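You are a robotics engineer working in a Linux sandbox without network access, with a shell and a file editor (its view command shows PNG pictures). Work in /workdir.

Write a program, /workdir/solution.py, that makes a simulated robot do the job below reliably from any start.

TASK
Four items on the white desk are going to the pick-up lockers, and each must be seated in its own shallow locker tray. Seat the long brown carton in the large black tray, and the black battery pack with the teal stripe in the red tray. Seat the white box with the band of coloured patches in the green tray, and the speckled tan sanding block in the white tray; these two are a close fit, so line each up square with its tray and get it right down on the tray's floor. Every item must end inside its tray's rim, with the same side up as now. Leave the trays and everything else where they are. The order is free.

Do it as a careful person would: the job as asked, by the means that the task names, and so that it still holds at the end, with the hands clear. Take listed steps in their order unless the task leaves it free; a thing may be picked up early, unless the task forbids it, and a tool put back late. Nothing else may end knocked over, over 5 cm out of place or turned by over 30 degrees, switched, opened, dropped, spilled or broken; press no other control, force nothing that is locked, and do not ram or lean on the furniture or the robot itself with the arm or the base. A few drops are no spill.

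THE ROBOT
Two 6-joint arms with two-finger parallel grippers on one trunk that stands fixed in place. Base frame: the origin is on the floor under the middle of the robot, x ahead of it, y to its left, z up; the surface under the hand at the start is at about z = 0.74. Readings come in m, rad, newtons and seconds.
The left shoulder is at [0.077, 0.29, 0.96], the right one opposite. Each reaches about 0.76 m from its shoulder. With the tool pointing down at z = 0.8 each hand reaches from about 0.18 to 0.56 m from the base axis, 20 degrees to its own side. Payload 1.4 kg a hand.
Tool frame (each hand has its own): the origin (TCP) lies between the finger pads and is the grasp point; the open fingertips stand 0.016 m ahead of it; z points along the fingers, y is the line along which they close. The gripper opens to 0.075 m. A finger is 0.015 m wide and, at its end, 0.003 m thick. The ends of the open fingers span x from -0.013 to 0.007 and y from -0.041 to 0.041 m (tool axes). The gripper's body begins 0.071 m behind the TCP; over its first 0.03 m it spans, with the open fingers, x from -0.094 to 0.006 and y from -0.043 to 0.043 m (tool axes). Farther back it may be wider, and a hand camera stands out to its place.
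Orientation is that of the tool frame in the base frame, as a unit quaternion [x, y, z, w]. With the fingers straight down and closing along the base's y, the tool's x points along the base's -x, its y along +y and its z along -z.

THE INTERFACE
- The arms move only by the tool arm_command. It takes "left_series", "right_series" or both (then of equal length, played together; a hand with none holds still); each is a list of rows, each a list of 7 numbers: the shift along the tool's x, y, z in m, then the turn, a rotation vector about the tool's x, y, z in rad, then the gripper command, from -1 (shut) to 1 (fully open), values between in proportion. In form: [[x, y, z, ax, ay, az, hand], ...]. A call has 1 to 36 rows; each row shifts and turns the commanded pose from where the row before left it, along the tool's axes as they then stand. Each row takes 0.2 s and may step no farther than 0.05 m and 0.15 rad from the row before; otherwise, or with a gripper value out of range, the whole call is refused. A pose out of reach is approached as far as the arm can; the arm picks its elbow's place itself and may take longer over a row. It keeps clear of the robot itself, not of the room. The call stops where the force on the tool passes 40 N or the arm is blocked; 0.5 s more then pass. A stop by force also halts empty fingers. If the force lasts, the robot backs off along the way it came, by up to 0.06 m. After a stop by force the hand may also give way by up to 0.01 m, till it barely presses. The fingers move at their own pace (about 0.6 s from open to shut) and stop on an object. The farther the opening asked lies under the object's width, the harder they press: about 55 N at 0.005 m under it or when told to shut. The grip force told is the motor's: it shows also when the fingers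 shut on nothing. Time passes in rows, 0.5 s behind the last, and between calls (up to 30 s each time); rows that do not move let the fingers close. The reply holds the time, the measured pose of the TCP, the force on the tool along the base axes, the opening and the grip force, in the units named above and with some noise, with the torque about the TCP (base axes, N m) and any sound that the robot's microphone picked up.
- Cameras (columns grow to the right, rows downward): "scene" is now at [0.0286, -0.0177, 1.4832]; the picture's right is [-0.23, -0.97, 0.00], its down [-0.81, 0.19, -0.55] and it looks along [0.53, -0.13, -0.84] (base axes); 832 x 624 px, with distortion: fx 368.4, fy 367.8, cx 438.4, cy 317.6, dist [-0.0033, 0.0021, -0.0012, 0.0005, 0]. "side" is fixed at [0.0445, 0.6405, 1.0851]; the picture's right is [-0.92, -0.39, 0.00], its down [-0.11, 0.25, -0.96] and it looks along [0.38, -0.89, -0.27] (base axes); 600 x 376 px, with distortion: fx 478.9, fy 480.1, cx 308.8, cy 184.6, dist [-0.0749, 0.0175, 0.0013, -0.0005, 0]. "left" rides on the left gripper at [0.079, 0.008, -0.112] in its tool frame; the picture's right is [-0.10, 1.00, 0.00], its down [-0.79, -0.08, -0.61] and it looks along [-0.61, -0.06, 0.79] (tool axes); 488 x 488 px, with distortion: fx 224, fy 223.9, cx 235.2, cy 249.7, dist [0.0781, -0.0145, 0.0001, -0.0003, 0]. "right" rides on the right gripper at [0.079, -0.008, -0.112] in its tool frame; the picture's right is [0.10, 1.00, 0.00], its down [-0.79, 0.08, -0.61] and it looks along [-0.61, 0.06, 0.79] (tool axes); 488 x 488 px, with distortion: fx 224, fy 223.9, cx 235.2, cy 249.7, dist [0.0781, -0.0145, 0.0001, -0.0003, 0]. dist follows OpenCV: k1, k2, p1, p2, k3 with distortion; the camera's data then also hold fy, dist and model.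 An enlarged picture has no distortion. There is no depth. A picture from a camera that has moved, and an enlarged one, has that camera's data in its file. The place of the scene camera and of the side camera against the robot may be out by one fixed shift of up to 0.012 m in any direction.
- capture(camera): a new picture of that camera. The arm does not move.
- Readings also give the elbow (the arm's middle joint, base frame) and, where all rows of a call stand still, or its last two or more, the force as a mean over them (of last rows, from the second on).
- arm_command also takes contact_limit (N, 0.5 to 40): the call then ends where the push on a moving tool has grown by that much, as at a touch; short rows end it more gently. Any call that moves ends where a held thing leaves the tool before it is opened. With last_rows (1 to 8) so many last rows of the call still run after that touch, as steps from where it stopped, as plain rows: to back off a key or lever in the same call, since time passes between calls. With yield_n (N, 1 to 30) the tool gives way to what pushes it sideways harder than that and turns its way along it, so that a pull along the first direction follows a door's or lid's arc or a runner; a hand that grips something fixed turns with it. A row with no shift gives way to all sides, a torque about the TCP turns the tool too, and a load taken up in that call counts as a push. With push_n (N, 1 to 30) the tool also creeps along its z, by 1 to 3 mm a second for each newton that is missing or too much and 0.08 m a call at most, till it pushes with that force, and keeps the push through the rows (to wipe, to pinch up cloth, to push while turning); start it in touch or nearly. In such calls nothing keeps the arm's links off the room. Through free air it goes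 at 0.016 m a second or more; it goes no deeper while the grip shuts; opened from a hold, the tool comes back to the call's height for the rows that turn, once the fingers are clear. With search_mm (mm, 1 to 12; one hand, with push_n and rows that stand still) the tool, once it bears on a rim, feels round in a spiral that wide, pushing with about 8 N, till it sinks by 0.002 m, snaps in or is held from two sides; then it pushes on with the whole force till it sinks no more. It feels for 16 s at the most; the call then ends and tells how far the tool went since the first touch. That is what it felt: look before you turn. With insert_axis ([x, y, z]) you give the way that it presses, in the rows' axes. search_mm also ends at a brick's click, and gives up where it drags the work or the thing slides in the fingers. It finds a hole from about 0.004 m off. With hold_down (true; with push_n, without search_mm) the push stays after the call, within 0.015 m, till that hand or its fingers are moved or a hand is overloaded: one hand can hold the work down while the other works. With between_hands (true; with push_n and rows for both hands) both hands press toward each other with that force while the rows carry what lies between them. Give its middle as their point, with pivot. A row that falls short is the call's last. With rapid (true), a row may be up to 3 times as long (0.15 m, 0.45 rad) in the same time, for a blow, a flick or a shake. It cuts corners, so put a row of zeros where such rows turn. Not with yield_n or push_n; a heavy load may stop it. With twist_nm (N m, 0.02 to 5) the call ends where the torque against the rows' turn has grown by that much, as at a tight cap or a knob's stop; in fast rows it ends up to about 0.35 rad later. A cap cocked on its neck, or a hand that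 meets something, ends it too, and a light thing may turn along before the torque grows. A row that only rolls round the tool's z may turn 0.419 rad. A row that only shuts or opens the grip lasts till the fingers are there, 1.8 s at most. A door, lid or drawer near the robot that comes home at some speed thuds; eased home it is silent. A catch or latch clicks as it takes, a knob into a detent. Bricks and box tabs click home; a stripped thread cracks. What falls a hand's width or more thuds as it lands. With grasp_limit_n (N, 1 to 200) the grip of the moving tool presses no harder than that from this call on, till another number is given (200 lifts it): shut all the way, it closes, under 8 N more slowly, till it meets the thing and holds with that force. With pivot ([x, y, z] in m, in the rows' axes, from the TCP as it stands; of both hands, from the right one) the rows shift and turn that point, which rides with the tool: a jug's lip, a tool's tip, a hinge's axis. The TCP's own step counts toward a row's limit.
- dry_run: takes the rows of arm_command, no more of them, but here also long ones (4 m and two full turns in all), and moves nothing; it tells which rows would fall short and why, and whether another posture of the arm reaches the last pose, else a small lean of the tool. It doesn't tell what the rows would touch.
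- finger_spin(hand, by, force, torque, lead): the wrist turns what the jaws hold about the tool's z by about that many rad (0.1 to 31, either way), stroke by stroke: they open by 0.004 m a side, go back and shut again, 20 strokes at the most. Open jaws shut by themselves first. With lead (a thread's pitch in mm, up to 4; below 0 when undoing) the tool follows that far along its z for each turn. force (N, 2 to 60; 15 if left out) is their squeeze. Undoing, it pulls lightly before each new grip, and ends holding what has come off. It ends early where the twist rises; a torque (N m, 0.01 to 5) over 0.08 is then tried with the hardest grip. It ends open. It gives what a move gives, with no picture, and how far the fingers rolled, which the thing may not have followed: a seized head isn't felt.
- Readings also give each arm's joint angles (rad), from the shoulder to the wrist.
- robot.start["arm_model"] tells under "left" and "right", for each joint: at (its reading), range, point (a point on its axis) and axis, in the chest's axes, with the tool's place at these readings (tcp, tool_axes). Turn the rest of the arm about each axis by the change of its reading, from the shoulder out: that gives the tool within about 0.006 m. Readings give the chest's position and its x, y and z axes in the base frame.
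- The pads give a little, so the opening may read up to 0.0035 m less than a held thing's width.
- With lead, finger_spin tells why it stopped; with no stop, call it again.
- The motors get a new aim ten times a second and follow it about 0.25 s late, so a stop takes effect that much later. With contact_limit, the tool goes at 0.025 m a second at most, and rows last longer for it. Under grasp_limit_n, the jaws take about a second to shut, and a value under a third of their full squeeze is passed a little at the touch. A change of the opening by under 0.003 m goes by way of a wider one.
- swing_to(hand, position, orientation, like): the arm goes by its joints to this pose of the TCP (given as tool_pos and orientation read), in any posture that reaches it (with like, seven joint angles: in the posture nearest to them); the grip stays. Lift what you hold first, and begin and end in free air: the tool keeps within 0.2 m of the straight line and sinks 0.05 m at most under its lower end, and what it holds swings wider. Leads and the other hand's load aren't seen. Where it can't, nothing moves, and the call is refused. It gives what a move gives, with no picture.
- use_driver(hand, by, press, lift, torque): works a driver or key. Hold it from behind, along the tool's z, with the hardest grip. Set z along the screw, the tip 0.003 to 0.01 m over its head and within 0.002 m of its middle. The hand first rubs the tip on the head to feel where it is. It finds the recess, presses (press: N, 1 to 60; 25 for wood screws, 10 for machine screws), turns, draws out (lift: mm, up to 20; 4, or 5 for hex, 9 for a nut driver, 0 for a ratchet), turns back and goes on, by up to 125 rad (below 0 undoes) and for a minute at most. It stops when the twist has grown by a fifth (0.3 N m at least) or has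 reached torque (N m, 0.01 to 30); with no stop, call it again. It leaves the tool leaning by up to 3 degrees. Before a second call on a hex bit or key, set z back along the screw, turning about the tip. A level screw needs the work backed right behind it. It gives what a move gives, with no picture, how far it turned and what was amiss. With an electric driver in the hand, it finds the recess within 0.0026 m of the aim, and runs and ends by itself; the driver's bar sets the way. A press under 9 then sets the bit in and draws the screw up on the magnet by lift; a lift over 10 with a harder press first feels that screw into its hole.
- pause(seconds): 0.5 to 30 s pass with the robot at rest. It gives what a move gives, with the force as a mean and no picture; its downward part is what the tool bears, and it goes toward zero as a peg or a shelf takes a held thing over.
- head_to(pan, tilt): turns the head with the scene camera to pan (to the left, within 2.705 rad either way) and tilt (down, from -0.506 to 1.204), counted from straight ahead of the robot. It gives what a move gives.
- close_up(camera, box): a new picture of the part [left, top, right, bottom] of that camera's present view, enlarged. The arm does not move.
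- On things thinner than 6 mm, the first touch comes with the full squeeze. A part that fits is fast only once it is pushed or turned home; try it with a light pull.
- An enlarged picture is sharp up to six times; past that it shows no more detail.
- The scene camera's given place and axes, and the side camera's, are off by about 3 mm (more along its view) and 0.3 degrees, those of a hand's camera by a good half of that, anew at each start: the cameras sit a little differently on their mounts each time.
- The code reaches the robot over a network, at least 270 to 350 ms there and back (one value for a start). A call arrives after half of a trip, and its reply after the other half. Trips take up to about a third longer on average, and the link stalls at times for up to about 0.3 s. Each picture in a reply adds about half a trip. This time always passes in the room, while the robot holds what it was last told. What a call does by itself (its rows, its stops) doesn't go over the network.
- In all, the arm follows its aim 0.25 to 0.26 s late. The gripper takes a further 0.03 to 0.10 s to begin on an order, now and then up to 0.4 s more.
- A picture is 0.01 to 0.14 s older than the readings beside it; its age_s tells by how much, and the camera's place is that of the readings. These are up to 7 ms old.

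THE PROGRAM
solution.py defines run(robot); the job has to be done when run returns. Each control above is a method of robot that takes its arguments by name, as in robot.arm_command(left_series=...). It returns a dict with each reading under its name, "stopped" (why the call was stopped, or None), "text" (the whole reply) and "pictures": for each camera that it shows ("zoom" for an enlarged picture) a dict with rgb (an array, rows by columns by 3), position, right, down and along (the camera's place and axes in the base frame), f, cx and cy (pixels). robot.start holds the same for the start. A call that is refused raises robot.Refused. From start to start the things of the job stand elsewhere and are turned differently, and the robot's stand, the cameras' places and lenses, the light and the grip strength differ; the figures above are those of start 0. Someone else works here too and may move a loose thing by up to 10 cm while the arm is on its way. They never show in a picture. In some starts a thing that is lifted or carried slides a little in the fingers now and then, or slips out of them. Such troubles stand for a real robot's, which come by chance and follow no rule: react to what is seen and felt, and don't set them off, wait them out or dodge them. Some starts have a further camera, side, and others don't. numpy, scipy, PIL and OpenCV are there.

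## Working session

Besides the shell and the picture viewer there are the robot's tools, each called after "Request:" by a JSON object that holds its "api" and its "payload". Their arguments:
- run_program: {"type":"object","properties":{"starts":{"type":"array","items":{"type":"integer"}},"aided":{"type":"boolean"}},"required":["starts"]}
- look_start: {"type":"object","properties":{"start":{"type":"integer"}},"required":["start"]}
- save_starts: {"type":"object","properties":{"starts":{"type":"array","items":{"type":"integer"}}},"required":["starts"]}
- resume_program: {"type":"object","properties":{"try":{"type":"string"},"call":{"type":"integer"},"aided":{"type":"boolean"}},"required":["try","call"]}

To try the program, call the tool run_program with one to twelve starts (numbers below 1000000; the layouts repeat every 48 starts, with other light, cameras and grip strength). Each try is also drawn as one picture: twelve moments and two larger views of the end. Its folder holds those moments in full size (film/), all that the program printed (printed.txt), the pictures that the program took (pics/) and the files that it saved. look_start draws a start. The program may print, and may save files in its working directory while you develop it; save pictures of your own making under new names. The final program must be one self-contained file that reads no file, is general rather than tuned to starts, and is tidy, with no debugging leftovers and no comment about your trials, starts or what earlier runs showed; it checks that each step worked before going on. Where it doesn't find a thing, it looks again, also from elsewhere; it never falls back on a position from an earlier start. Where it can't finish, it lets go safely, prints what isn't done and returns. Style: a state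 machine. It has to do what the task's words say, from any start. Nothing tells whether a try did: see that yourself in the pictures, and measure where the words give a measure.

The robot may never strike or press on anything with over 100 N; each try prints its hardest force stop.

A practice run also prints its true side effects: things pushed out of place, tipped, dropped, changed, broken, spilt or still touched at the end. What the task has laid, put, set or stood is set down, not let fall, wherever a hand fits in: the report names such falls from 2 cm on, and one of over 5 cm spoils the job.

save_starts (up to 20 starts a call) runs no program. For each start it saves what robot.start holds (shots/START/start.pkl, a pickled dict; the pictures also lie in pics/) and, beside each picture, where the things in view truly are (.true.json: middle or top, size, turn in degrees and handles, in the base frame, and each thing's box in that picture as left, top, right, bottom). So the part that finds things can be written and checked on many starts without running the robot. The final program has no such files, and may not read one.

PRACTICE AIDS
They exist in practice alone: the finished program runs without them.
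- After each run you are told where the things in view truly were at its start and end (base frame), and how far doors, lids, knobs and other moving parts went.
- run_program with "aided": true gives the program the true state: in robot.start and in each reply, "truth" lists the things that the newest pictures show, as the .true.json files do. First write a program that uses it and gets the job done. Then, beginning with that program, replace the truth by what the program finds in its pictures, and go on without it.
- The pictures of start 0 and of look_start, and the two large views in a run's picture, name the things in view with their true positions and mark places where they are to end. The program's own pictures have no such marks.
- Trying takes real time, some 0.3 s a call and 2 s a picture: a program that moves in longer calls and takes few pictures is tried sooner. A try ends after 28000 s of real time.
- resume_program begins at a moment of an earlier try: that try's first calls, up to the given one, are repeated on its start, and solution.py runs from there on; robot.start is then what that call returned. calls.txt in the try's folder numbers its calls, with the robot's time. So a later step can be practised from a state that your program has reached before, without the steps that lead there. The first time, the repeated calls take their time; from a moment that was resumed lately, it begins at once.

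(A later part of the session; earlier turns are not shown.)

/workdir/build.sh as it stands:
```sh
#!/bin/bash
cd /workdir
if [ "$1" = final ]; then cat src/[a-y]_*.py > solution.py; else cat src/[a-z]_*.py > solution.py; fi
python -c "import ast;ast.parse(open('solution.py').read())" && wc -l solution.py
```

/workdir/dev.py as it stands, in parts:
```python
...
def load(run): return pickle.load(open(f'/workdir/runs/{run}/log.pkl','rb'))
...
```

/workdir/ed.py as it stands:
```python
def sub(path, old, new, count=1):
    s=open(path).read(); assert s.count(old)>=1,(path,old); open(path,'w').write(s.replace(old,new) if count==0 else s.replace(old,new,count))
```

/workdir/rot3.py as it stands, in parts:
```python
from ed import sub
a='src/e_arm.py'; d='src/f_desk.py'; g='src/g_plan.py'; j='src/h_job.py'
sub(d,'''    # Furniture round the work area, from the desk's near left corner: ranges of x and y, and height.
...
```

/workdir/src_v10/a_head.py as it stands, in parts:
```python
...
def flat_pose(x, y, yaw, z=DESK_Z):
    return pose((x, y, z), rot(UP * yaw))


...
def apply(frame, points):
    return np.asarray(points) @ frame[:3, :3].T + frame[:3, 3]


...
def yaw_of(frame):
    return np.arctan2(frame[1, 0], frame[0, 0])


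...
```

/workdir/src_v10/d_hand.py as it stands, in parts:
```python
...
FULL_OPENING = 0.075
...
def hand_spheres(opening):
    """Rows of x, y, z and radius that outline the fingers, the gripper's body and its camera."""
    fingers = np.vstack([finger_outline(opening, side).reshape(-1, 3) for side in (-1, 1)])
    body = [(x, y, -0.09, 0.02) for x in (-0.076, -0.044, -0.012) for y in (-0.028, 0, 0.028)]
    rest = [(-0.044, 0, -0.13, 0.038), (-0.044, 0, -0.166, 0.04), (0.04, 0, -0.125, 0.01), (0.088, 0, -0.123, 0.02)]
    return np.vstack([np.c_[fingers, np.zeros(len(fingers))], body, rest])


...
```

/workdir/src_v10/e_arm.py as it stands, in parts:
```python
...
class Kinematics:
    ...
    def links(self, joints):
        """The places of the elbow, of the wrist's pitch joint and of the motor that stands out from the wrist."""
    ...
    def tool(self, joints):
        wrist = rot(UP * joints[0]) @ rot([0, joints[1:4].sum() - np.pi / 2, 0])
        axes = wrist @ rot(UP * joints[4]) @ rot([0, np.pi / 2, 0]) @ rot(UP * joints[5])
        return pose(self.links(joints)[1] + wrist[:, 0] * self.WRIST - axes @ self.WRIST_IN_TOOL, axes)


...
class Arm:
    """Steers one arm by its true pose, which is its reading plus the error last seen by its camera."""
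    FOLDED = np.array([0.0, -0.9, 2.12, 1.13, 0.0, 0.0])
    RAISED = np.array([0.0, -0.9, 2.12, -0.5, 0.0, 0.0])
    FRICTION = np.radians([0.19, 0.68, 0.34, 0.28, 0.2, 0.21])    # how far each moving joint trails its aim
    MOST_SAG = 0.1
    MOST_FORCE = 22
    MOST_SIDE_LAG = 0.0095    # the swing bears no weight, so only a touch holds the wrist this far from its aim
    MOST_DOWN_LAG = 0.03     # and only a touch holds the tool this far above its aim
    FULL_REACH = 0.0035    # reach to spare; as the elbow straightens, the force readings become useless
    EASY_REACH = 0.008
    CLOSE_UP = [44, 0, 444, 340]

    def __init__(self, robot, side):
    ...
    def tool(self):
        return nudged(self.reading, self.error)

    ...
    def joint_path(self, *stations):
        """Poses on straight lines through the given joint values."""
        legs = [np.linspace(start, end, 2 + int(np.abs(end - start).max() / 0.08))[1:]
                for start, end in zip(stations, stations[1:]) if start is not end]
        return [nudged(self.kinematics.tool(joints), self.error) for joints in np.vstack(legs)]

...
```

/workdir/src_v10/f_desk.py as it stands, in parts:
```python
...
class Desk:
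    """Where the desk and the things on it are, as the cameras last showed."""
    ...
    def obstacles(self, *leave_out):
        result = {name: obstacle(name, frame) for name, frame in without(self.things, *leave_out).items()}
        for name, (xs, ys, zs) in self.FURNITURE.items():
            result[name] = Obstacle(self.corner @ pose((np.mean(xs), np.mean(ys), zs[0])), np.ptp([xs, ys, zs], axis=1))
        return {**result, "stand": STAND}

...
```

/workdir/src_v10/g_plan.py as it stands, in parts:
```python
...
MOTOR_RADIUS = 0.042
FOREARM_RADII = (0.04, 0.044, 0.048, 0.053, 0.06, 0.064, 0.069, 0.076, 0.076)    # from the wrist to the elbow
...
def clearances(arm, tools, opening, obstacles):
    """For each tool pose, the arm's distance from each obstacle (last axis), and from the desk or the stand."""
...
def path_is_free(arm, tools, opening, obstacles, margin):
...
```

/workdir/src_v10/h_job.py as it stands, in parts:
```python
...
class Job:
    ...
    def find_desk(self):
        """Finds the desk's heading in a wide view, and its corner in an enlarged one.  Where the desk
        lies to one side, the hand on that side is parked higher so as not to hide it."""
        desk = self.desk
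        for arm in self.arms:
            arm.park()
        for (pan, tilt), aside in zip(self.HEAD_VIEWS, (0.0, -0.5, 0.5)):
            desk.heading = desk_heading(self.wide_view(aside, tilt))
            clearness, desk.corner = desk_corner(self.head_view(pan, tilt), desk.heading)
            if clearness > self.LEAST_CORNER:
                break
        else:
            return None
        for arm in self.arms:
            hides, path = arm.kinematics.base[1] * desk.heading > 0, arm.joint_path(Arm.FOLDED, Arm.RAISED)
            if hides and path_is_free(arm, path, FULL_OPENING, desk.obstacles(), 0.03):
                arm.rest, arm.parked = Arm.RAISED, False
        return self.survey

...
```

```bash
cd /workdir; grep -n "" runs/033_start215/out.txt | awk -F: '/tuck_in sanding/{f=1} /approach carton/{f=0} f' | grep -v " mv " | cut -c1-240 | head -32; echo; grep -n "" runs/033_start209/out.txt | awk -F: '/approach battery/{f=1} f' | cut -c1-220 | head -70
```

```text
117:[122 t=203] tuck_in sanding block
120:   look#24 q=0.62 err [ 0.7 14.   1.5]mm [ 3.9  0.7 -3. ]d whox:0.77/32 gray:0.55/48 whay:0.63/33
121:      lag [-2.6  2.1 -3.5] F [-0.6, -0.6, 0.4] w 0.0614 hold [ 0.1  0.9 31.4] d [-0.1  0.   0. ]mm [-0.  -0.1  0.1]d | in tray [-4.6 -2.  18.9] yaw -0.2 h [21.4 21.5  8.3  8.4] true-mine [-0.2  0.   0.2]
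124:   look#25 q=0.62 err [-0.8 14.5  2.7]mm [ 3.8  1.2 -3.2]d whox:0.75/34 gray:0.49/49 whay:0.75/39
125:      lag [1.1 0.9 1.9] F [0.8, -1.3, 0.0] w 0.0614 hold [ 0.1  0.9 31.4] d [-0.1 -0.   0.1]mm [ 0. -0. -0.]d | in tray [ 1.7  0.  17.2] yaw -0.2 h [20.4 20.   6.3  5.9] true-mine [ 0.4 -1.1 -2. ]
126:[132 t=215] lower sanding block
128:   look#26 q=0.58 err [-1.7 17.3  1.5]mm [ 3.6  1.1 -2.8]d whox:0.57/26 gray:0.54/45 reay:0.54/16 whay:0.76/34
129:      lag [-1.7 -0.2  0.2] F [2.6, -1.3, 1.5] w 0.0614 hold [ 0.8  0.9 31. ] d [ 0.8  0.  -0.4]mm [ 0.   0.1 -0.1]d | in tray [0.8 3.1 6.2] yaw -0.2 h [2.4 1.9 2.5 2. ] true-mine [ 1.2 -1.2 -2.2]
130:[135 t=220] release sanding block
132:[140 t=228] inspect sanding block
133:   look#27 q=0.55 err [ 0.9 16.   0.2]mm [ 3.4  1.8 -2.8]d caon:0.69/14 bary:0.87/15 sack:0.75/47 whox:0.66/53 gray:0.58/61 reay:0.57/30 whay:0.37/96
134:      lag [ 0.3 -0.5  5.7] F [1.7, -0.1, -2.3] w 0.0747 | in tray [-1.7  1.1  8.3] yaw -0.3 h [7.3 6.9 1.7 1.3] true-mine [ 2.8 -6.3 -4.3]
135:[143 t=231] survey 
137:   search#28 caon:0.78 bary:0.77 sack:0.72 whox:0.68 gray:0.65 reay:0.65 blay:0.40 whay:0.61
138:   seated ['white box'] unseen [] hard set()
139:[146 t=238] choose 
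140:   plan sanding block left lean 5 along 0 z 33 skew 0 spare 158 cost 2.2 
141:[146 t=238] approach sanding block
143:   look#29 q=0.67 err [ 1.5 13.2  1.6]mm [ 3.2  0.9 -3.2]d caon:0.71/23 sack:0.50/47 whox:0.77/69 gray:0.60/65 whay:0.63/55
144:      lag [ 1.4 -1.6 -0.5] F [-3.2, 1.8, 0.9] w 0.0747 | in tray [-2.1 -4.1  9.1] yaw -0.2 h [8.4 8.1 2.2 1.8] true-mine [ 3.1 -1.1 -5.1]
146:   plan sanding block left lean 5 along 0 z 33 skew 0 spare 156 cost 2.1 
147:[152 t=255] descend sanding block
149:   look#30 q=0.67 err [ 0.7 12.8  3.2]mm [ 3.4  1.2 -3.3]d sack:0.72/55 whox:0.75/47 gray:0.64/51 whay:0.65/57
150:      lag [-2.3  2.6 -3.6] F [-1.5, 0.0, 0.9] w 0.0747 | in tray [ 0.8 -3.8  6.9] yaw -0.1 h [4.8 4.7 1.1 1. ] true-mine [ 0.7 -1.2 -2.9]
154:   look#31 q=0.66 err [ 0.7 15.3  4.4]mm [ 3.2  1.9 -3.2]d sack:0.71/50 whox:0.70/26 gray:0.64/43 whay:0.71/51
155:      lag [-3.1  1.  -2.5] F [0.1, 0.1, 1.9] w 0.0747 | in tray [ 1.4 -3.9  6.1] yaw -0.6 h [3.2 2.5 1.7 1. ] true-mine [ 0.3 -1.3 -2.1]
157:[164 t=271] grasp sanding block
158:   width 0.0614 38.6
159:[166 t=274] lift sanding block
161:   look#32 q=0.65 err [ 0.5 14.1  1.8]mm [ 3.7  1.2 -2.7]d whox:0.73/42 gray:0.57/55 whay:0.74/51
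162:      lag [ 2.7 -2.2  7.6] F [0.8, -0.2, -2.0] w 0.0614 hold [ 1.1  0.8 31.2] d [ 0.6  0.8 -0.4]mm [-0.1 -0.1  0.2]d | in tray [ 0.9 -4.8 25.9] yaw -0.3 h [21.9 22.  21.9 22. ] true-mine [ 0.  -0.2 -0.9]
163:[169 t=277] route sanding block

237:[243 t=402] approach battery
238:        mv 27 [ 427.9 -209.9 -206. ] miss [ -3.2 -12.    2.9]mm [-0.4  0.3  0.1]d sag [-1.4 -0.6  0.   0.3  1.2 -1.3] F [-6.5, 1.8, 0.9]
239:   look#46 q=0.68 err [ 10.9  16.  -11.3]mm [ 5.   1.1 -3.7]d bary:0.73/69
240:      lag [-0.6 -2.2 -1.7] F [-6.5, 1.8, 0.9] w 0.0751
241:        mv 1 [-5.2 12.3  3.7] miss [ 2.3 -3.7 -0.8]mm [ 0.1 -0.4  0.3]d sag [-0.5 -0.5  0.1 -0.6  0.7 -0.5] F [6.6, -2.5, -2.2]
242:   plan battery left lean 55 along -30 z 40 skew 0 spare 99 cost 14.7 
243:[248 t=424] descend battery
244:        mv 6 [ -2.3   3.7 -35.2] miss [ 1.9 -0.2  7.6]mm [-0.4 -0.6 -0. ]d sag [-0.1 -1.2  0.9 -0.6 -0.1 -0.4] F [-0.6, -0.1, 1.7]
245:        mv 2 [-1.9  0.2 -7.6] miss [ 0.5 -0.5  0.1]mm [-0.4 -0.3  0. ]d sag [-0.1 -0.5  1.  -0.6 -0.1 -0.3] F [-2.1, 0.4, 2.1]
246:   look#47 q=0.66 err [ 10.   14.7 -11.1]mm [ 4.9  1.2 -3.4]d bary:0.71/69
247:      lag [-5.   1.4 -7.8] F [-2.1, 0.4, 2.1] w 0.0751
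248:        mv 1 [ 0.7  2.  -0.3] miss [-0.5 -0.5 -0.7]mm [-0.3  0.3 -0. ]d sag [-0.1 -0.5  1.  -0.5 -0.1 -0.1] F [-6.7, 1.5, 0.7]
249:        mv 7 [  0.5   0.5 -38.3] miss [-0.8  0.8 -1.3]mm [-0.   0.3 -0. ]d sag [-0.1 -0.5  1.  -0.5 -0.1  0.2] F [-0.6, 0.3, 0.6]
250:   look#48 q=0.62 err [  9.2  14.4 -11.2]mm [ 4.6  1.  -3.3]d bary:0.68/47
251:      lag [-4.1  2.4 -6.6] F [-0.6, 0.3, 0.6] w 0.0751
252:        mv 1 [ 1.7 -0.4  1.4] miss [-0.9  0.9 -0.9]mm [ 0.2 -0.1  0.2]d sag [-0.1 -0.5  1.  -0.6  0.1  0.3] F [-5.3, 0.9, 1.6]
253:[260 t=440] grasp battery
254:   width 0.0559 42.9
255:[262 t=443] lift battery
256:        mv 3 [ 0.  0. 22.] miss [ -6.3   1.9 -17.2]mm [0.9 2.1 0.1]d sag [-0.1 -0.5  0.9 -0.6  0.1  0.3] F [1.4, -1.2, -3.7]
257:        mv 2 [ 6.3 -1.9 17.2] miss [ -8.4   3.5 -15.1]mm [1.2 2.8 0.2]d sag [-0.1 -1.8  0.8 -0.8  0.1  0.3] F [4.6, -2.2, -5.3]
258:   look#49 q=0.00 err [  9.2  14.4 -11.2]mm [ 4.6  1.  -3.3]d 
259:      lag [14.9 -4.9 41.8] F [4.6, -2.2, -5.3] w 0.0559 hold [-30.    2.   39.8] d [1.5 2.  0.8]mm [ 0.6  0.1 -0.5]d
260:[267 t=448] route battery
261:        mv 3 [ 0.   0.  29.6] miss [10.6 -3.2 25.9]mm [-1.7 -3.8 -0.4]d sag [-0.1 -2.6  0.7 -3.   0.1  0.3] F [2.7, -1.5, -1.5]
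262:   STOPPED 272 stopped in row 1 (left hand): the held thing left the tool; the commanded pose is now the measured one t: 455.7
263:left_tool_pos: [0.6447, 0.0942, 0.8523]
264:left_orientation: [0.112, 0.865, -0.101, 0.479]
265:left_wrist_force: [0.3, 0.7, 0.3]
266:left_ft_torque: [0.03, 0.03, 0.0]
267:left_grip_width: 0.0
268:left_grip_force: 41.0
269:left_joint angles: [0.332, 0.84, 0.0, 1.473, -0.192, 1.566, 0.077]
270:left_elbow: [0.265, 0.23,
271:[272 t=456] recover battery
272:[273 t=457] withdraw battery
273:        mv 2 [ 0.  0. 10.] miss [-0.3 -0.5  4. ]mm [-0.2 -0.4 -0.1]d sag [-0.1 -0.7  0.3 -0.3  0.1  0.2] F [3.1, -0.7, -1.3]
274:[279 t=465] survey 
275:        mv 27 [-421.7  206.   197.8] miss [-2.7  0.9  3.1]mm [ 0.4 -1.3 -0.8]d sag [-0.1 -0.7  0.  -0.1  0.1  0.2] F [1.6, -0.4, 2.0]
276:   search#50 caon:0.63 bary:0.77 sack:0.73 whox:0.65 gray:0.57 reay:0.63 blay:0.54 whay:0.75
277:   seated ['carton', 'sanding block', 'white box'] unseen [] hard set()
278:[282 t=472] choose 
279:   plan battery left lean 55 along -30 z 40 skew 0 spare 116 cost 15.5 
280:[282 t=472] approach battery
281:        mv 25 [ 405.4 -200.6 -201.4] miss [2.2 0.8 6.4]mm [-0.4 -0.6  0.5]d sag [-0.2 -0.6  0.  -0.1  0.6 -0.5] F [-3.5, 1.4, 0.6]
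282:   look#51 q=0.68 err [10.6 15.8 -9.8]mm [ 4.7  1.1 -3.1]d bary:0.73/66
283:      lag [-0.7 -4.6 -3.4] F [-3.5, 1.4, 0.6] w 0.0751
284:        mv 1 [-3.6 -2.2 -7.8] miss [0.8 0.9 1.6]mm [-0.4 -0.2  0.4]d sag [-0.2 -0.1  0.  -0.1  0.3 -0.5] F [1.0, 0.4, 1.2]
285:   plan battery left lean 55 along -30 z 40 skew 0 spare 117 cost 15.5 
286:[287 t=493] descend battery
287:        mv 7 [ -0.8  -0.9 -37.6] miss [-0.5 -2.4  2.2]mm [-0.1  0.1 -0.1]d sag [-0.4  0.   0.  -0.1  0.2 -0.1] F [0.9, -0.3, 2.2]
288:   look#52 q=0.64 err [ 10.5  16.2 -10.4]mm [ 4.5  0.8 -3. ]d bary:0.69/69
289:      lag [ -3.8  -2.2 -10.4] F [0.9, -0.3, 2.2] w 0.0751
290:        mv 1 [ 0.6  1.9 -1.6] miss [-1.  -0.1 -2.2]mm [-0.1  0.1 -0.1]d sag [-0.4  0.2  0.3 -0.7  0.2  0. ] F [-3.8, 0.6, 1.3]
291:        mv 1 [1.  0.1 2.2] miss [ 0.2  0.5 -0.7]mm [ 0.1 -0.   0.1]d sag [-0.4  0.2  0.3 -0.6  0.2  0.1] F [-0.8, 1.7, 0.6]
292:        mv 7 [ -0.2  -0.5 -38.3] miss [-2.3  0.6 -2.2]mm [ 0.1  0.3 -0.1]d sag [-0.4  0.2  0.3 -0.5  0.2  0.1] F [-0.6, 0.1, 1.9]
293:   look#53 q=0.61 err [ 10.4  14.5 -10.7]mm [ 4.6  0.2 -3.3]d bary:0.67/47
294:      lag [-2.3 -1.1 -8.4] F [-0.6, 0.1, 1.9] w 0.0751
295:        mv 1 [2.3 1.3 2.5] miss [-2.5 -0.1 -3. ]mm [ 0.3 -0.   0. ]d sag [-0.4  0.3  0.3 -0.5  0.2  0.1] F [-3.8, 0.9, 0.6]
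296:        mv 1 [2.5 0.1 3. ] miss [ 1.4 -0.8  1.5]mm [-0.  -0.  -0.2]d sag [-0.2  0.3 -0.5  0.3  0.1 -0. ] F [-3.4, 1.5, 0.7]
297:        mv 1 [-1.4  0.8 -1.5] miss [ 1.5 -0.5  1.6]mm [ 0.  -0.1  0. ]d sag [-0.2  0.3 -0.5  0.3  0.1 -0.1] F [-2.0, -0.8, 0.1]
298:[305 t=518] grasp battery
299:   width 0.0559 42.3
300:[307 t=520] lift battery
301:        mv 3 [ 0.  0. 22.] miss [ -7.8   1.8 -17.5]mm [0.9 2.5 0.3]d sag [-0.2  0.3  0.  -0.   0.1 -0.1] F [4.7, -1.5, -4.5]
302:        mv 2 [ 7.8 -1.8 17.5] miss [ 4.2 -1.1  8.9]mm [-0.5 -1.4 -0. ]d sag [-0.2 -1.   0.  -0.6  0.1 -0.1] F [1.4, -0.8, -2.4]
303:   look#54 q=0.00 err [ 10.4  14.5 -10.7]mm [ 4.6  0.2 -3.3]d 
304:      lag [ 3.5 -1.5 13.1] F [1.4, -0.8, -2.4] w 0.0 hold [-26.6  -1.3  76.2] d [ 2.3 -1.3 34.8]mm [ -0.  -11.9   0.4]d
305:[314 t=528] recover battery
306:[314 t=528] withdraw battery
```

```bash
cd /workdir; export OMP_NUM_THREADS=1 OPENBLAS_NUM_THREADS=1; cat ed.py; python - <<'E'
from ed import sub
sub('src/e_arm.py','''    RAISED = np.array([0.0, -0.9, 2.12, -0.5, 0.0, 0.0])
''','''    RAISED = np.array([0.0, -0.9, 2.12, -0.5, 0.0, 0.0])
    OUTWARD = np.array([0.9, 0.0, 0.0, 0.0, 0.0, 0.0])
''')
sub('src/h_job.py','''        """Finds the desk's heading in a wide view, and its corner in an enlarged one.  Where the desk
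        lies to one side, the hand on that side is parked higher so as not to hide it."""''','''        """Finds the desk's heading in a wide view, and its corner in an enlarged one.  From then on each arm is
        parked swung outward, so that the other can reach across, or raised if the desk lies to its side."""''')
sub('src/h_job.py','''            hides, path = arm.kinematics.base[1] * desk.heading > 0, arm.joint_path(Arm.FOLDED, Arm.RAISED)
            if hides and path_is_free(arm, path, FULL_OPENING, desk.obstacles(), 0.03):
                arm.rest, arm.parked = Arm.RAISED, False
''','''            side = np.sign(arm.kinematics.base[1])
            rest = Arm.RAISED if side * desk.heading > 0 else Arm.FOLDED + side * Arm.OUTWARD
            if path_is_free(arm, arm.joint_path(Arm.FOLDED, rest), FULL_OPENING, desk.obstacles(), 0.03):
                arm.rest, arm.parked = rest, False
''')
E
cat > ob.py <<'E'
from dev import *
class R: pass
r=R(); r.start=pickle.load(open('shots/13/start.pkl','rb')); arms=[Arm(r,h) for h in('left','right')]
left,right=arms
def body(arm,q,opening=0.075):
    sp=hand_spheres(opening); e,w,m=arm.kinematics.links(q)
    return np.vstack([apply(arm.kinematics.tool(q),sp[:,:3]),m[None],np.linspace(w,e,len(FOREARM_RADII))]),np.r_[sp[:,3],MOTOR_RADIUS,FOREARM_RADII]
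lay=pickle.load(open('layouts.pkl','rb'))
seen=set()
for s in sorted(lay):
    d=Desk(); c,T=lay[s]; d.things=dict(T); d.corner=c if c.ndim==2 else flat_pose(*c,0.0); d.heading=yaw_of(d.corner)
    key=tuple((d.corner[:2,3]/0.05).round())
    if key in seen: continue
    seen.add(key); o=[]
    for a in arms:
        side=np.sign(a.kinematics.base[1]); rest=Arm.FOLDED+side*Arm.OUTWARD
        p=a.joint_path(Arm.FOLDED,rest); ap,ab=clearances(a,np.array(p),0.075,d.obstacles())
        o.append((path_is_free(a,p,0.075,d.obstacles(),0.03),round(ap.min(),3),list(d.obstacles())[ap.min(0).argmin()],round(ab.min(),3)))
    print(s,d.corner[:2,3],o)
M=pickle.load(open('runs/033_start215/moves.pkl','rb'))
q=[m for m in M if m['side']=='left' and 429<m['t']<431][0]['q1']
for sw in(0,0.6,0.9):
    pr,rr=body(right,Arm.FOLDED-[sw,0,0,0,0,0]); o=[]
    for extra in(0,0.05,0.1,0.15):
        q0=q-[extra,0,0,0,0,0]; best=9
        for t in np.linspace(0,1,30):
            p,rad=body(left,q0+t*(np.r_[q0[0],Arm.FOLDED[1:]]-q0)); best=min(best,(np.linalg.norm(p[:,None]-pr[None],axis=2)-rad[:,None]-rr[None]).min())
        o.append((round(best*1000),left.kinematics.tool(q0)[:2,3].round(3).tolist()))
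    print(sw,o,'elbow',right.kinematics.links(Arm.FOLDED-[sw,0,0,0,0,0])[0])
E
python ob.py
```

```text
def sub(path, old, new, count=1):
    s=open(path).read(); assert s.count(old)>=1,(path,old); open(path,'w').write(s.replace(old,new) if count==0 else s.replace(old,new,count))
0 [0.242 0.151] [(np.True_, np.float64(0.097), 'lamp', np.float64(0.21)), (np.True_, np.float64(0.06), 'tent', np.float64(0.21))]
1 [0.292 0.201] [(np.True_, np.float64(0.161), 'lamp', np.float64(0.21)), (np.True_, np.float64(0.104), 'tent', np.float64(0.21))]
3 [0.292 0.251] [(np.True_, np.float64(0.17), 'side table', np.float64(0.21)), (np.True_, np.float64(0.104), 'tent', np.float64(0.21))]
4 [0.292 0.151] [(np.True_, np.float64(0.145), 'lamp', np.float64(0.21)), (np.True_, np.float64(0.109), 'tent', np.float64(0.21))]
5 [0.342 0.151] [(np.True_, np.float64(0.192), 'side table', np.float64(0.21)), (np.True_, np.float64(0.158), 'tent', np.float64(0.21))]
11 [0.342 0.201] [(np.True_, np.float64(0.192), 'side table', np.float64(0.21)), (np.True_, np.float64(0.154), 'tent', np.float64(0.21))]
13 [0.242 0.201] [(np.True_, np.float64(0.115), 'lamp', np.float64(0.21)), (np.True_, np.float64(0.054), 'tent', np.float64(0.21))]
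31 [0.336 0.248] [(np.True_, np.float64(0.19), 'side table', np.float64(0.21)), (np.True_, np.float64(0.148), 'tent', np.float64(0.21))]
43 [ 0.4193 -0.0643] [(np.True_, np.float64(0.198), 'stand', np.float64(0.21)), (np.False_, np.float64(-0.007), 'tent', np.float64(0.21))]
0 [(-13, [0.37, -0.241]), (-32, [0.343, -0.256]), (-33, [0.315, -0.27]), (-33, [0.286, -0.282])] elbow [-0.1268 -0.2999  1.1242]
0.6 [(59, [0.37, -0.241]), (34, [0.343, -0.256]), (15, [0.315, -0.27]), (2, [0.286, -0.282])] elbow [-0.0942 -0.1944  1.1242]
0.9 [(96, [0.37, -0.241]), (71, [0.343, -0.256]), (51, [0.315, -0.27]), (36, [0.286, -0.282])] elbow [-0.0561 -0.1536  1.1242]
```

```bash
cd /workdir; ./build.sh; cp -r src src_v11
```

```text
2000 solution.py
```

Request:
{"api": "run_program", "payload": {"starts": [215,238,235,194,200,204,208,214,222,205], "aided": true}}

```text
start 215: the program ran to its end; ended at 689 s after 394 calls; force stops 0; side effects: none; picture: runs/034_start215/film.png
truly, at the start (base frame, m): small carton middle [0.419, -0.107, 0.766], turned 173.0 degrees; scrap tray top [0.412, -0.245, 0.744], turned 6.0 degrees; box of colour swatches middle [0.499, 0.062, 0.762], turned -15.0 degrees; pass tray top [0.349, 0.044, 0.744], turned 174.0 degrees; sanding block middle [0.52, 0.15, 0.755], turned 0.0 degrees; bearing tray top [0.37, 0.145, 0.744], turned 0.0 degrees; battery pack middle [0.659, 0.035, 0.765], turned 99.0 degrees; reject tray top [0.626, -0.099, 0.744], turned 32.0 degrees; bearing tray middle [0.37, 0.145, 0.748], turned 0.0 degrees; pass tray middle [0.349, 0.044, 0.748], turned 174.0 degrees; scrap tray middle [0.412, -0.245, 0.75], turned 6.0 degrees; printed feather ornament middle [0.467, 0.327, 0.804], turned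 -30.0 degrees; hair spray can cap middle [0.485, 0.5, 0.963], turned -82.0 degrees; computer mouse middle [0.515, 0.4, 0.763], turned -65.0 degrees; reject tray middle [0.626, -0.099, 0.748], turned 32.0 degrees; hair spray can middle [0.485, 0.5, 0.855], turned -82.0 degrees
truly, at the end (base frame, m): small carton middle [0.409, -0.228, 0.77], turned -178.0 degrees; scrap tray top [0.412, -0.245, 0.744], turned 6.0 degrees; box of colour swatches middle [0.349, 0.043, 0.766], turned -6.0 degrees; pass tray top [0.349, 0.044, 0.744], turned 174.0 degrees; sanding block middle [0.376, 0.143, 0.759], turned 1.0 degrees; bearing tray top [0.375, 0.145, 0.744], turned 1.0 degrees; battery pack middle [0.624, -0.1, 0.769], turned 122.0 degrees; reject tray top [0.626, -0.099, 0.744], turned 32.0 degrees; left tent flap middle [0.361, -0.577, 1.138], turned to 0.0 degrees (shut 0.0, open 88.0); hair spray can cap middle [0.485, 0.5, 0.963], turned -82.0 degrees; left tent hem middle [0.361, -0.578, 0.78], turned to 0.0 degrees (shut 0.0, open 88.0); hair spray can middle [0.485, 0.5, 0.855], turned -82.0 degrees; printed feather ornament middle [0.467, 0.327, 0.804], turned -30.0 degrees; scrap tray middle [0.412, -0.245, 0.75], turned 6.0 degrees
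truly, parts that move: left tent flap turns from 0 (shut) to 88 (open) degrees: 0 at the start, 0 to 0 on the way, 0 at the end; left tent hem turns from 0 (shut) to 88 (open) degrees: 0 at the start, 0 to 0 on the way, 0 at the end; table lamp switch turns from -19 (shut) to 19 (open) degrees: 19 at the start, 19 to 19 on the way, 19 at the end
All four items are seated.

start 238: the program ran to its end; ended at 674 s after 374 calls; force stops 0; side effects: none; picture: runs/034_start238/film.png
truly, at the start (base frame, m): small carton middle [0.336, -0.041, 0.766], turned 177.0 degrees; scrap tray top [0.432, -0.243, 0.744], turned 2.0 degrees; box of colour swatches middle [0.472, -0.087, 0.762], turned -79.0 degrees; pass tray top [0.32, 0.045, 0.744], turned 0.0 degrees; sanding block middle [0.482, 0.165, 0.755], turned 14.0 degrees; bearing tray top [0.32, 0.145, 0.744], turned 0.0 degrees; battery pack middle [0.647, 0.086, 0.765], turned -7.0 degrees; reject tray top [0.602, -0.076, 0.744], turned -45.0 degrees; bearing tray middle [0.32, 0.145, 0.748], turned 0.0 degrees; pass tray middle [0.32, 0.045, 0.748], turned 0.0 degrees; printed feather ornament middle [0.417, 0.327, 0.804], turned -30.0 degrees; scrap tray middle [0.432, -0.243, 0.75], turned 2.0 degrees; computer mouse middle [0.465, 0.4, 0.763], turned -65.0 degrees; hair spray can cap middle [0.435, 0.5, 0.963], turned -82.0 degrees; reject tray middle [0.602, -0.076, 0.748], turned -45.0 degrees; hair spray can middle [0.435, 0.5, 0.855], turned -82.0 degrees
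truly, at the end (base frame, m): small carton middle [0.427, -0.227, 0.77], turned -180.0 degrees; scrap tray top [0.432, -0.243, 0.744], turned 2.0 degrees; box of colour swatches middle [0.319, 0.046, 0.766], turned 0.0 degrees; pass tray top [0.32, 0.045, 0.744], turned 0.0 degrees; sanding block middle [0.325, 0.144, 0.759], turned 0.0 degrees; bearing tray top [0.324, 0.145, 0.744], turned 0.0 degrees; battery pack middle [0.601, -0.076, 0.769], turned 46.0 degrees; reject tray top [0.603, -0.077, 0.744], turned -45.0 degrees; left tent flap middle [0.311, -0.577, 1.138], turned to 0.0 degrees (shut 0.0, open 88.0); hair spray can cap middle [0.435, 0.5, 0.963], turned -82.0 degrees; left tent hem middle [0.311, -0.578, 0.78], turned to 0.0 degrees (shut 0.0, open 88.0); hair spray can middle [0.435, 0.5, 0.855], turned -82.0 degrees; printed feather ornament middle [0.417, 0.327, 0.804], turned -30.0 degrees; computer mouse middle [0.465, 0.4, 0.763], turned -65.0 degrees; padded mailer middle [0.511, 0.578, 0.843], turned -38.0 degrees; padded mailer middle [0.517, 0.581, 0.848], turned -38.0 degrees
truly, parts that move: left tent flap turns from 0 (shut) to 88 (open) degrees: 0 at the start, 0 to 0 on the way, 0 at the end; left tent hem turns from 0 (shut) to 88 (open) degrees: 0 at the start, 0 to 0 on the way, 0 at the end; table lamp switch turns from -19 (shut) to 19 (open) degrees: 19 at the start, 19 to 19 on the way, 19 at the end
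All four items are seated.

start 235: the program ran to its end; ended at 572 s after 319 calls; force stops 0; side effects: none; picture: runs/034_start235/film.png
truly, at the start (base frame, m): small carton middle [0.281, -0.353, 0.766], turned -39.0 degrees; scrap tray top [0.219, -0.445, 0.744], turned -45.0 degrees; box of colour swatches middle [0.436, -0.325, 0.762], turned 82.0 degrees; pass tray top [0.349, -0.229, 0.744], turned 137.0 degrees; sanding block middle [0.6, -0.303, 0.755], turned -47.0 degrees; bearing tray top [0.426, -0.141, 0.744], turned 155.0 degrees; battery pack middle [0.533, -0.499, 0.765], turned -48.0 degrees; reject tray top [0.395, -0.541, 0.744], turned -106.0 degrees; bearing tray middle [0.426, -0.141, 0.748], turned 155.0 degrees; pass tray middle [0.349, -0.229, 0.748], turned 137.0 degrees; scrap tray middle [0.219, -0.445, 0.75], turned -45.0 degrees; reject tray middle [0.395, -0.541, 0.748], turned -106.0 degrees; printed feather ornament middle [0.632, -0.099, 0.804], turned -75.0 degrees
truly, at the end (base frame, m): small carton middle [0.235, -0.444, 0.77], turned -49.0 degrees; box of colour swatches middle [0.347, -0.229, 0.766], turned -43.0 degrees; pass tray top [0.349, -0.229, 0.744], turned 137.0 degrees; sanding block middle [0.431, -0.142, 0.759], turned -26.0 degrees; bearing tray top [0.43, -0.142, 0.744], turned 154.0 degrees; battery pack middle [0.395, -0.541, 0.769], turned 163.0 degrees; reject tray top [0.395, -0.541, 0.744], turned -106.0 degrees
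truly, parts that move: table lamp switch turns from -19 (shut) to 19 (open) degrees: 19 at the start, 19 to 19 on the way, 19 at the end; computer tower power button slides from 0 (shut) to 3 (open) mm: -0 at the start, -0 to -0 on the way, -0 at the end; left tent hem turns from 0 (shut) to 88 (open) degrees: 0 at the start, 0 to 0 on the way, 0 at the end
All four items are seated.

start 194: the program ran to its end; ended at 563 s after 331 calls; force stops 0; side effects: none; picture: runs/034_start194/film.png
truly, at the start (base frame, m): small carton middle [0.418, -0.067, 0.766], turned -15.0 degrees; scrap tray top [0.435, -0.225, 0.744], turned -2.0 degrees; box of colour swatches middle [0.559, 0.005, 0.762], turned -90.0 degrees; pass tray top [0.37, 0.045, 0.744], turned 0.0 degrees; sanding block middle [0.582, 0.131, 0.755], turned 8.0 degrees; bearing tray top [0.357, 0.153, 0.744], turned 178.0 degrees; battery pack middle [0.694, 0.029, 0.765], turned -47.0 degrees; reject tray top [0.679, -0.084, 0.744], turned -9.0 degrees; left tent flap middle [0.361, -0.577, 1.138], turned to 0.0 degrees (shut 0.0, open 88.0); bearing tray middle [0.357, 0.153, 0.748], turned 178.0 degrees; left tent hem middle [0.361, -0.578, 0.78], turned to 0.0 degrees (shut 0.0, open 88.0); pass tray middle [0.37, 0.045, 0.748], turned 0.0 degrees; printed feather ornament middle [0.467, 0.327, 0.804], turned -30.0 degrees; computer mouse middle [0.515, 0.4, 0.763], turned -65.0 degrees; scrap tray middle [0.435, -0.225, 0.75], turned -2.0 degrees
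truly, at the end (base frame, m): small carton middle [0.432, -0.225, 0.77], turned -3.0 degrees; scrap tray top [0.435, -0.225, 0.744], turned -2.0 degrees; box of colour swatches middle [0.368, 0.042, 0.766], turned 0.0 degrees; pass tray top [0.37, 0.045, 0.744], turned 0.0 degrees; sanding block middle [0.363, 0.15, 0.759], turned -3.0 degrees; bearing tray top [0.363, 0.152, 0.744], turned 177.0 degrees; battery pack middle [0.678, -0.082, 0.769], turned -100.0 degrees; reject tray top [0.679, -0.084, 0.744], turned -9.0 degrees; left tent flap middle [0.361, -0.577, 1.138], turned to 0.0 degrees (shut 0.0, open 88.0); hair spray can cap middle [0.485, 0.5, 0.963], turned -82.0 degrees; left tent hem middle [0.361, -0.578, 0.78], turned to 0.0 degrees (shut 0.0, open 88.0); hair spray can middle [0.485, 0.5, 0.855], turned -82.0 degrees; printed feather ornament middle [0.467, 0.327, 0.804], turned -30.0 degrees
truly, parts that move: left tent flap turns from 0 (shut) to 88 (open) degrees: 0 at the start, 0 to 0 on the way, 0 at the end; left tent hem turns from 0 (shut) to 88 (open) degrees: 0 at the start, 0 to 0 on the way, 0 at the end; table lamp switch turns from -19 (shut) to 19 (open) degrees: 19 at the start, 19 to 19 on the way, 19 at the end; computer tower power button slides from 0 (shut) to 3 (open) mm: -0 at the start, -0 to -0 on the way, -0 at the end
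All four items are seated.

start 200: the program ran to its end; ended at 676 s after 390 calls; force stops 0; side effects: none; picture: runs/034_start200/film.png
truly, at the start (base frame, m): small carton middle [0.486, -0.108, 0.766], turned -2.0 degrees; scrap tray top [0.392, -0.268, 0.744], turned 159.0 degrees; box of colour swatches middle [0.531, 0.0, 0.762], turned 88.0 degrees; pass tray top [0.37, -0.005, 0.744], turned 0.0 degrees; sanding block middle [0.52, 0.1, 0.755], turned 0.0 degrees; bearing tray top [0.356, 0.096, 0.744], turned -3.0 degrees; battery pack middle [0.645, 0.076, 0.765], turned 41.0 degrees; reject tray top [0.662, -0.178, 0.744], turned -8.0 degrees; bearing tray middle [0.356, 0.096, 0.748], turned -3.0 degrees; pass tray middle [0.37, -0.005, 0.748], turned 0.0 degrees; printed feather ornament middle [0.467, 0.277, 0.804], turned -30.0 degrees; scrap tray middle [0.392, -0.268, 0.75], turned 159.0 degrees; computer mouse middle [0.515, 0.35, 0.763], turned -65.0 degrees; hair spray can cap middle [0.485, 0.45, 0.963], turned -82.0 degrees; hair spray can middle [0.485, 0.45, 0.855], turned -82.0 degrees
truly, at the end (base frame, m): small carton middle [0.39, -0.269, 0.77], turned -21.0 degrees; scrap tray top [0.392, -0.268, 0.744], turned 159.0 degrees; box of colour swatches middle [0.368, -0.006, 0.766], turned 0.0 degrees; pass tray top [0.37, -0.005, 0.744], turned 0.0 degrees; sanding block middle [0.356, 0.096, 0.759], turned -2.0 degrees; bearing tray top [0.357, 0.096, 0.744], turned -3.0 degrees; battery pack middle [0.662, -0.178, 0.769], turned -99.0 degrees; reject tray top [0.662, -0.178, 0.744], turned -8.0 degrees; left tent flap middle [0.361, -0.627, 1.138], turned to 0.0 degrees (shut 0.0, open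 88.0); hair spray can cap middle [0.485, 0.45, 0.963], turned -82.0 degrees; left tent hem middle [0.361, -0.628, 0.78], turned to 0.0 degrees (shut 0.0, open 88.0); hair spray can middle [0.485, 0.45, 0.855], turned -82.0 degrees; scrap tray middle [0.392, -0.268, 0.75], turned 159.0 degrees; printed feather ornament middle [0.467, 0.277, 0.804], turned -30.0 degrees
truly, parts that move: left tent flap turns from 0 (shut) to 88 (open) degrees: 0 at the start, 0 to 0 on the way, 0 at the end; left tent hem turns from 0 (shut) to 88 (open) degrees: 0 at the start, 0 to 0 on the way, 0 at the end; table lamp switch turns from -19 (shut) to 19 (open) degrees: 19 at the start, 19 to 19 on the way, 19 at the end
All four items are seated.

start 204: the program ran to its end; ended at 661 s after 377 calls; force stops 0; side effects: none; picture: runs/034_start204/film.png
truly, at the start (base frame, m): small carton middle [0.426, -0.056, 0.766], turned 1.0 degrees; scrap tray top [0.42, -0.21, 0.744], turned 0.0 degrees; box of colour swatches middle [0.509, 0.065, 0.762], turned -10.0 degrees; pass tray top [0.37, 0.045, 0.744], turned 0.0 degrees; sanding block middle [0.52, 0.15, 0.755], turned 0.0 degrees; bearing tray top [0.37, 0.145, 0.744], turned 0.0 degrees; battery pack middle [0.637, 0.138, 0.765], turned -177.0 degrees; reject tray top [0.662, -0.092, 0.744], turned -168.0 degrees; left tent flap middle [0.361, -0.577, 1.138], turned to 0.0 degrees (shut 0.0, open 88.0); bearing tray middle [0.37, 0.145, 0.748], turned 0.0 degrees; left tent hem middle [0.361, -0.578, 0.78], turned to 0.0 degrees (shut 0.0, open 88.0); pass tray middle [0.37, 0.045, 0.748], turned 0.0 degrees; printed feather ornament middle [0.467, 0.327, 0.804], turned -30.0 degrees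; hair spray can cap middle [0.485, 0.5, 0.963], turned -82.0 degrees; computer mouse middle [0.515, 0.4, 0.763], turned -65.0 degrees; hair spray can middle [0.485, 0.5, 0.855], turned -82.0 degrees
truly, at the end (base frame, m): small carton middle [0.422, -0.211, 0.77], turned 0.0 degrees; scrap tray top [0.42, -0.21, 0.744], turned 0.0 degrees; box of colour swatches middle [0.368, 0.045, 0.766], turned 0.0 degrees; pass tray top [0.37, 0.045, 0.744], turned 0.0 degrees; sanding block middle [0.371, 0.147, 0.759], turned 1.0 degrees; bearing tray top [0.372, 0.145, 0.744], turned 0.0 degrees; battery pack middle [0.66, -0.093, 0.769], turned -77.0 degrees; reject tray top [0.662, -0.092, 0.744], turned -168.0 degrees; left tent flap middle [0.361, -0.577, 1.138], turned to 0.0 degrees (shut 0.0, open 88.0); hair spray can cap middle [0.485, 0.5, 0.963], turned -82.0 degrees; left tent hem middle [0.361, -0.578, 0.78], turned to 0.0 degrees (shut 0.0, open 88.0); hair spray can middle [0.485, 0.5, 0.855], turned -82.0 degrees; printed feather ornament middle [0.467, 0.327, 0.804], turned -30.0 degrees
truly, parts that move: left tent flap turns from 0 (shut) to 88 (open) degrees: 0 at the start, 0 to 0 on the way, 0 at the end; left tent hem turns from 0 (shut) to 88 (open) degrees: 0 at the start, 0 to 0 on the way, 0 at the end; table lamp switch turns from -19 (shut) to 19 (open) degrees: 19 at the start, 19 to 19 on the way, 19 at the end; computer tower power button slides from 0 (shut) to 3 (open) mm: -0 at the start, -0 to -0 on the way, -0 at the end
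All four items are seated.

start 208: the program ran to its end; ended at 653 s after 387 calls; force stops 0; side effects: none; picture: runs/034_start208/film.png
truly, at the start (base frame, m): small carton middle [0.388, -0.062, 0.766], turned -12.0 degrees; scrap tray top [0.418, -0.228, 0.744], turned -167.0 degrees; box of colour swatches middle [0.51, 0.045, 0.762], turned 0.0 degrees; pass tray top [0.37, 0.045, 0.744], turned 0.0 degrees; sanding block middle [0.507, 0.155, 0.755], turned -58.0 degrees; bearing tray top [0.37, 0.145, 0.744], turned 0.0 degrees; battery pack middle [0.693, 0.025, 0.765], turned -147.0 degrees; reject tray top [0.678, -0.093, 0.744], turned 15.0 degrees; bearing tray middle [0.37, 0.145, 0.748], turned 0.0 degrees; pass tray middle [0.37, 0.045, 0.748], turned 0.0 degrees; printed feather ornament middle [0.467, 0.327, 0.804], turned -30.0 degrees; scrap tray middle [0.418, -0.228, 0.75], turned -167.0 degrees; computer mouse middle [0.515, 0.4, 0.763], turned -65.0 degrees; hair spray can cap middle [0.485, 0.5, 0.963], turned -82.0 degrees; hair spray can middle [0.485, 0.5, 0.855], turned -82.0 degrees; table lamp middle [0.695, 0.456, 0.981], turned -76.0 degrees
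truly, at the end (base frame, m): small carton middle [0.416, -0.222, 0.77], turned 13.0 degrees; scrap tray top [0.418, -0.228, 0.744], turned -167.0 degrees; box of colour swatches middle [0.367, 0.045, 0.766], turned 0.0 degrees; pass tray top [0.37, 0.045, 0.744], turned 0.0 degrees; sanding block middle [0.373, 0.145, 0.759], turned 1.0 degrees; bearing tray top [0.374, 0.145, 0.744], turned 0.0 degrees; battery pack middle [0.68, -0.092, 0.769], turned -76.0 degrees; reject tray top [0.678, -0.093, 0.744], turned 15.0 degrees; left tent flap middle [0.361, -0.577, 1.138], turned to 0.0 degrees (shut 0.0, open 88.0); hair spray can cap middle [0.485, 0.5, 0.963], turned -82.0 degrees; left tent hem middle [0.361, -0.578, 0.78], turned to 0.0 degrees (shut 0.0, open 88.0); hair spray can middle [0.485, 0.5, 0.855], turned -82.0 degrees; printed feather ornament middle [0.467, 0.327, 0.804], turned -30.0 degrees
truly, parts that move: left tent flap turns from 0 (shut) to 88 (open) degrees: 0 at the start, 0 to 0 on the way, 0 at the end; left tent left zip slides from 0 (shut) to 637 (open) mm: 0 at the start, 0 to 0 on the way, 0 at the end; left tent hem turns from 0 (shut) to 88 (open) degrees: 0 at the start, 0 to 0 on the way, 0 at the end; table lamp switch turns from -19 (shut) to 19 (open) degrees: 19 at the start, 19 to 19 on the way, 19 at the end
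All four items are seated.

start 214: the program ran to its end; ended at 724 s after 425 calls; force stops 0; side effects: none; picture: runs/034_start214/film.png
truly, at the start (base frame, m): small carton middle [0.443, -0.066, 0.766], turned -22.0 degrees; scrap tray top [0.419, -0.237, 0.744], turned 10.0 degrees; box of colour swatches middle [0.51, 0.045, 0.762], turned 0.0 degrees; pass tray top [0.37, 0.045, 0.744], turned 0.0 degrees; sanding block middle [0.52, 0.15, 0.755], turned 0.0 degrees; bearing tray top [0.381, 0.163, 0.744], turned 173.0 degrees; battery pack middle [0.662, 0.075, 0.765], turned 42.0 degrees; reject tray top [0.649, -0.092, 0.744], turned 40.0 degrees; bearing tray middle [0.381, 0.163, 0.748], turned 173.0 degrees; pass tray middle [0.37, 0.045, 0.748], turned 0.0 degrees; scrap tray middle [0.419, -0.237, 0.75], turned 10.0 degrees; printed feather ornament middle [0.467, 0.327, 0.804], turned -30.0 degrees; hair spray can cap middle [0.485, 0.5, 0.963], turned -82.0 degrees; computer mouse middle [0.515, 0.4, 0.763], turned -65.0 degrees; hair spray can middle [0.485, 0.5, 0.855], turned -82.0 degrees; reject tray middle [0.649, -0.092, 0.748], turned 40.0 degrees
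truly, at the end (base frame, m): small carton middle [0.422, -0.232, 0.77], turned 10.0 degrees; scrap tray top [0.419, -0.237, 0.744], turned 10.0 degrees; box of colour swatches middle [0.371, 0.043, 0.766], turned 0.0 degrees; pass tray top [0.37, 0.045, 0.744], turned 0.0 degrees; sanding block middle [0.38, 0.164, 0.759], turned -7.0 degrees; bearing tray top [0.381, 0.163, 0.744], turned 173.0 degrees; battery pack middle [0.646, -0.09, 0.769], turned 131.0 degrees; reject tray top [0.649, -0.092, 0.744], turned 40.0 degrees; left tent flap middle [0.361, -0.577, 1.138], turned to 0.0 degrees (shut 0.0, open 88.0); hair spray can cap middle [0.485, 0.5, 0.963], turned -82.0 degrees; left tent hem middle [0.361, -0.578, 0.78], turned to 0.0 degrees (shut 0.0, open 88.0); hair spray can middle [0.485, 0.5, 0.855], turned -82.0 degrees; printed feather ornament middle [0.467, 0.327, 0.804], turned -30.0 degrees; scrap tray middle [0.419, -0.237, 0.75], turned 10.0 degrees
truly, parts that move: left tent flap turns from 0 (shut) to 88 (open) degrees: 0 at the start, 0 to 0 on the way, 0 at the end; left tent hem turns from 0 (shut) to 88 (open) degrees: 0 at the start, 0 to 0 on the way, 0 at the end; table lamp switch turns from -19 (shut) to 19 (open) degrees: 19 at the start, 19 to 19 on the way, 19 at the end
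All four items are seated.

start 222: the program ran to its end; ended at 503 s after 286 calls; force stops 0; side effects: none; picture: runs/034_start222/film.png
truly, at the start (base frame, m): small carton middle [0.34, -0.103, 0.766], turned 8.0 degrees; scrap tray top [0.374, -0.24, 0.744], turned -4.0 degrees; box of colour swatches middle [0.456, 0.012, 0.762], turned 133.0 degrees; pass tray top [0.32, 0.045, 0.744], turned 0.0 degrees; sanding block middle [0.47, 0.15, 0.755], turned 0.0 degrees; bearing tray top [0.32, 0.145, 0.744], turned 0.0 degrees; battery pack middle [0.603, 0.084, 0.765], turned 100.0 degrees; reject tray top [0.596, -0.08, 0.744], turned -122.0 degrees; bearing tray middle [0.32, 0.145, 0.748], turned 0.0 degrees; pass tray middle [0.32, 0.045, 0.748], turned 0.0 degrees; printed feather ornament middle [0.417, 0.327, 0.804], turned -30.0 degrees; scrap tray middle [0.374, -0.24, 0.75], turned -4.0 degrees; computer mouse middle [0.465, 0.4, 0.763], turned -65.0 degrees; reject tray middle [0.596, -0.08, 0.748], turned -122.0 degrees; hair spray can middle [0.435, 0.5, 0.855], turned -82.0 degrees
truly, at the end (base frame, m): small carton middle [0.373, -0.236, 0.77], turned -5.0 degrees; scrap tray top [0.374, -0.24, 0.744], turned -4.0 degrees; box of colour swatches middle [0.319, 0.045, 0.766], turned 180.0 degrees; pass tray top [0.32, 0.045, 0.744], turned 0.0 degrees; sanding block middle [0.322, 0.145, 0.759], turned 0.0 degrees; bearing tray top [0.322, 0.145, 0.744], turned 0.0 degrees; battery pack middle [0.589, -0.076, 0.769], turned 148.0 degrees; reject tray top [0.597, -0.081, 0.744], turned -122.0 degrees; left tent flap middle [0.311, -0.577, 1.138], turned to 0.0 degrees (shut 0.0, open 88.0); hair spray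 can cap middle [0.435, 0.5, 0.963], turned -82.0 degrees; left tent hem middle [0.311, -0.578, 0.78], turned to 0.0 degrees (shut 0.0, open 88.0); hair spray can middle [0.435, 0.5, 0.855], turned -82.0 degrees; printed feather ornament middle [0.417, 0.327, 0.804], turned -30.0 degrees; scrap tray middle [0.374, -0.24, 0.75], turned -4.0 degrees; computer mouse middle [0.465, 0.4, 0.763], turned -65.0 degrees; padded mailer middle [0.511, 0.578, 0.843], turned -38.0 degrees
truly, parts that move: left tent flap turns from 0 (shut) to 88 (open) degrees: 0 at the start, 0 to 0 on the way, 0 at the end; left tent hem turns from 0 (shut) to 88 (open) degrees: 0 at the start, 0 to 0 on the way, 0 at the end; table lamp switch turns from -19 (shut) to 19 (open) degrees: 19 at the start, 19 to 19 on the way, 19 at the end
All four items are seated.

start 205: the program ran to its end; ended at 495 s after 291 calls; force stops 0; side effects: none; picture: runs/034_start205/film.png
truly, at the start (base frame, m): small carton middle [0.326, -0.053, 0.766], turned -177.0 degrees; scrap tray top [0.346, -0.231, 0.744], turned 23.0 degrees; box of colour swatches middle [0.48, 0.054, 0.762], turned 21.0 degrees; pass tray top [0.32, 0.045, 0.744], turned 0.0 degrees; sanding block middle [0.548, 0.165, 0.755], turned -16.0 degrees; bearing tray top [0.32, 0.145, 0.744], turned 0.0 degrees; battery pack middle [0.599, -0.025, 0.765], turned 155.0 degrees; reject tray top [0.557, -0.13, 0.744], turned 176.0 degrees; bearing tray middle [0.32, 0.145, 0.748], turned 0.0 degrees; scrap tray middle [0.346, -0.231, 0.75], turned 23.0 degrees; pass tray middle [0.32, 0.045, 0.748], turned 0.0 degrees; printed feather ornament middle [0.417, 0.327, 0.804], turned -30.0 degrees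; reject tray middle [0.557, -0.13, 0.748], turned 176.0 degrees; computer mouse middle [0.465, 0.4, 0.763], turned -65.0 degrees; hair spray can cap middle [0.435, 0.5, 0.963], turned -82.0 degrees; hair spray can middle [0.435, 0.5, 0.855], turned -82.0 degrees
truly, at the end (base frame, m): small carton middle [0.345, -0.228, 0.77], turned -157.0 degrees; scrap tray top [0.346, -0.231, 0.744], turned 23.0 degrees; box of colour swatches middle [0.321, 0.045, 0.766], turned 0.0 degrees; pass tray top [0.32, 0.045, 0.744], turned 0.0 degrees; sanding block middle [0.319, 0.145, 0.759], turned 0.0 degrees; bearing tray top [0.32, 0.145, 0.744], turned 0.0 degrees; battery pack middle [0.554, -0.13, 0.769], turned 86.0 degrees; reject tray top [0.557, -0.13, 0.744], turned 176.0 degrees; left tent flap middle [0.311, -0.577, 1.138], turned to 0.0 degrees (shut 0.0, open 88.0); hair spray can cap middle [0.435, 0.5, 0.963], turned -82.0 degrees; left tent hem middle [0.311, -0.578, 0.78], turned to 0.0 degrees (shut 0.0, open 88.0); hair spray can middle [0.435, 0.5, 0.855], turned -82.0 degrees; printed feather ornament middle [0.417, 0.327, 0.804], turned -30.0 degrees; scrap tray middle [0.346, -0.231, 0.75], turned 23.0 degrees
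truly, parts that move: left tent flap turns from 0 (shut) to 88 (open) degrees: 0 at the start, 0 to 0 on the way, 0 at the end; left tent hem turns from 0 (shut) to 88 (open) degrees: 0 at the start, 0 to 0 on the way, 0 at the end; table lamp switch turns from -19 (shut) to 19 (open) degrees: 19 at the start, 19 to 19 on the way, 19 at the end; computer tower power button slides from 0 (shut) to 3 (open) mm: -0 at the start, -0 to -0 on the way, -0 at the end
All four items are seated.
```

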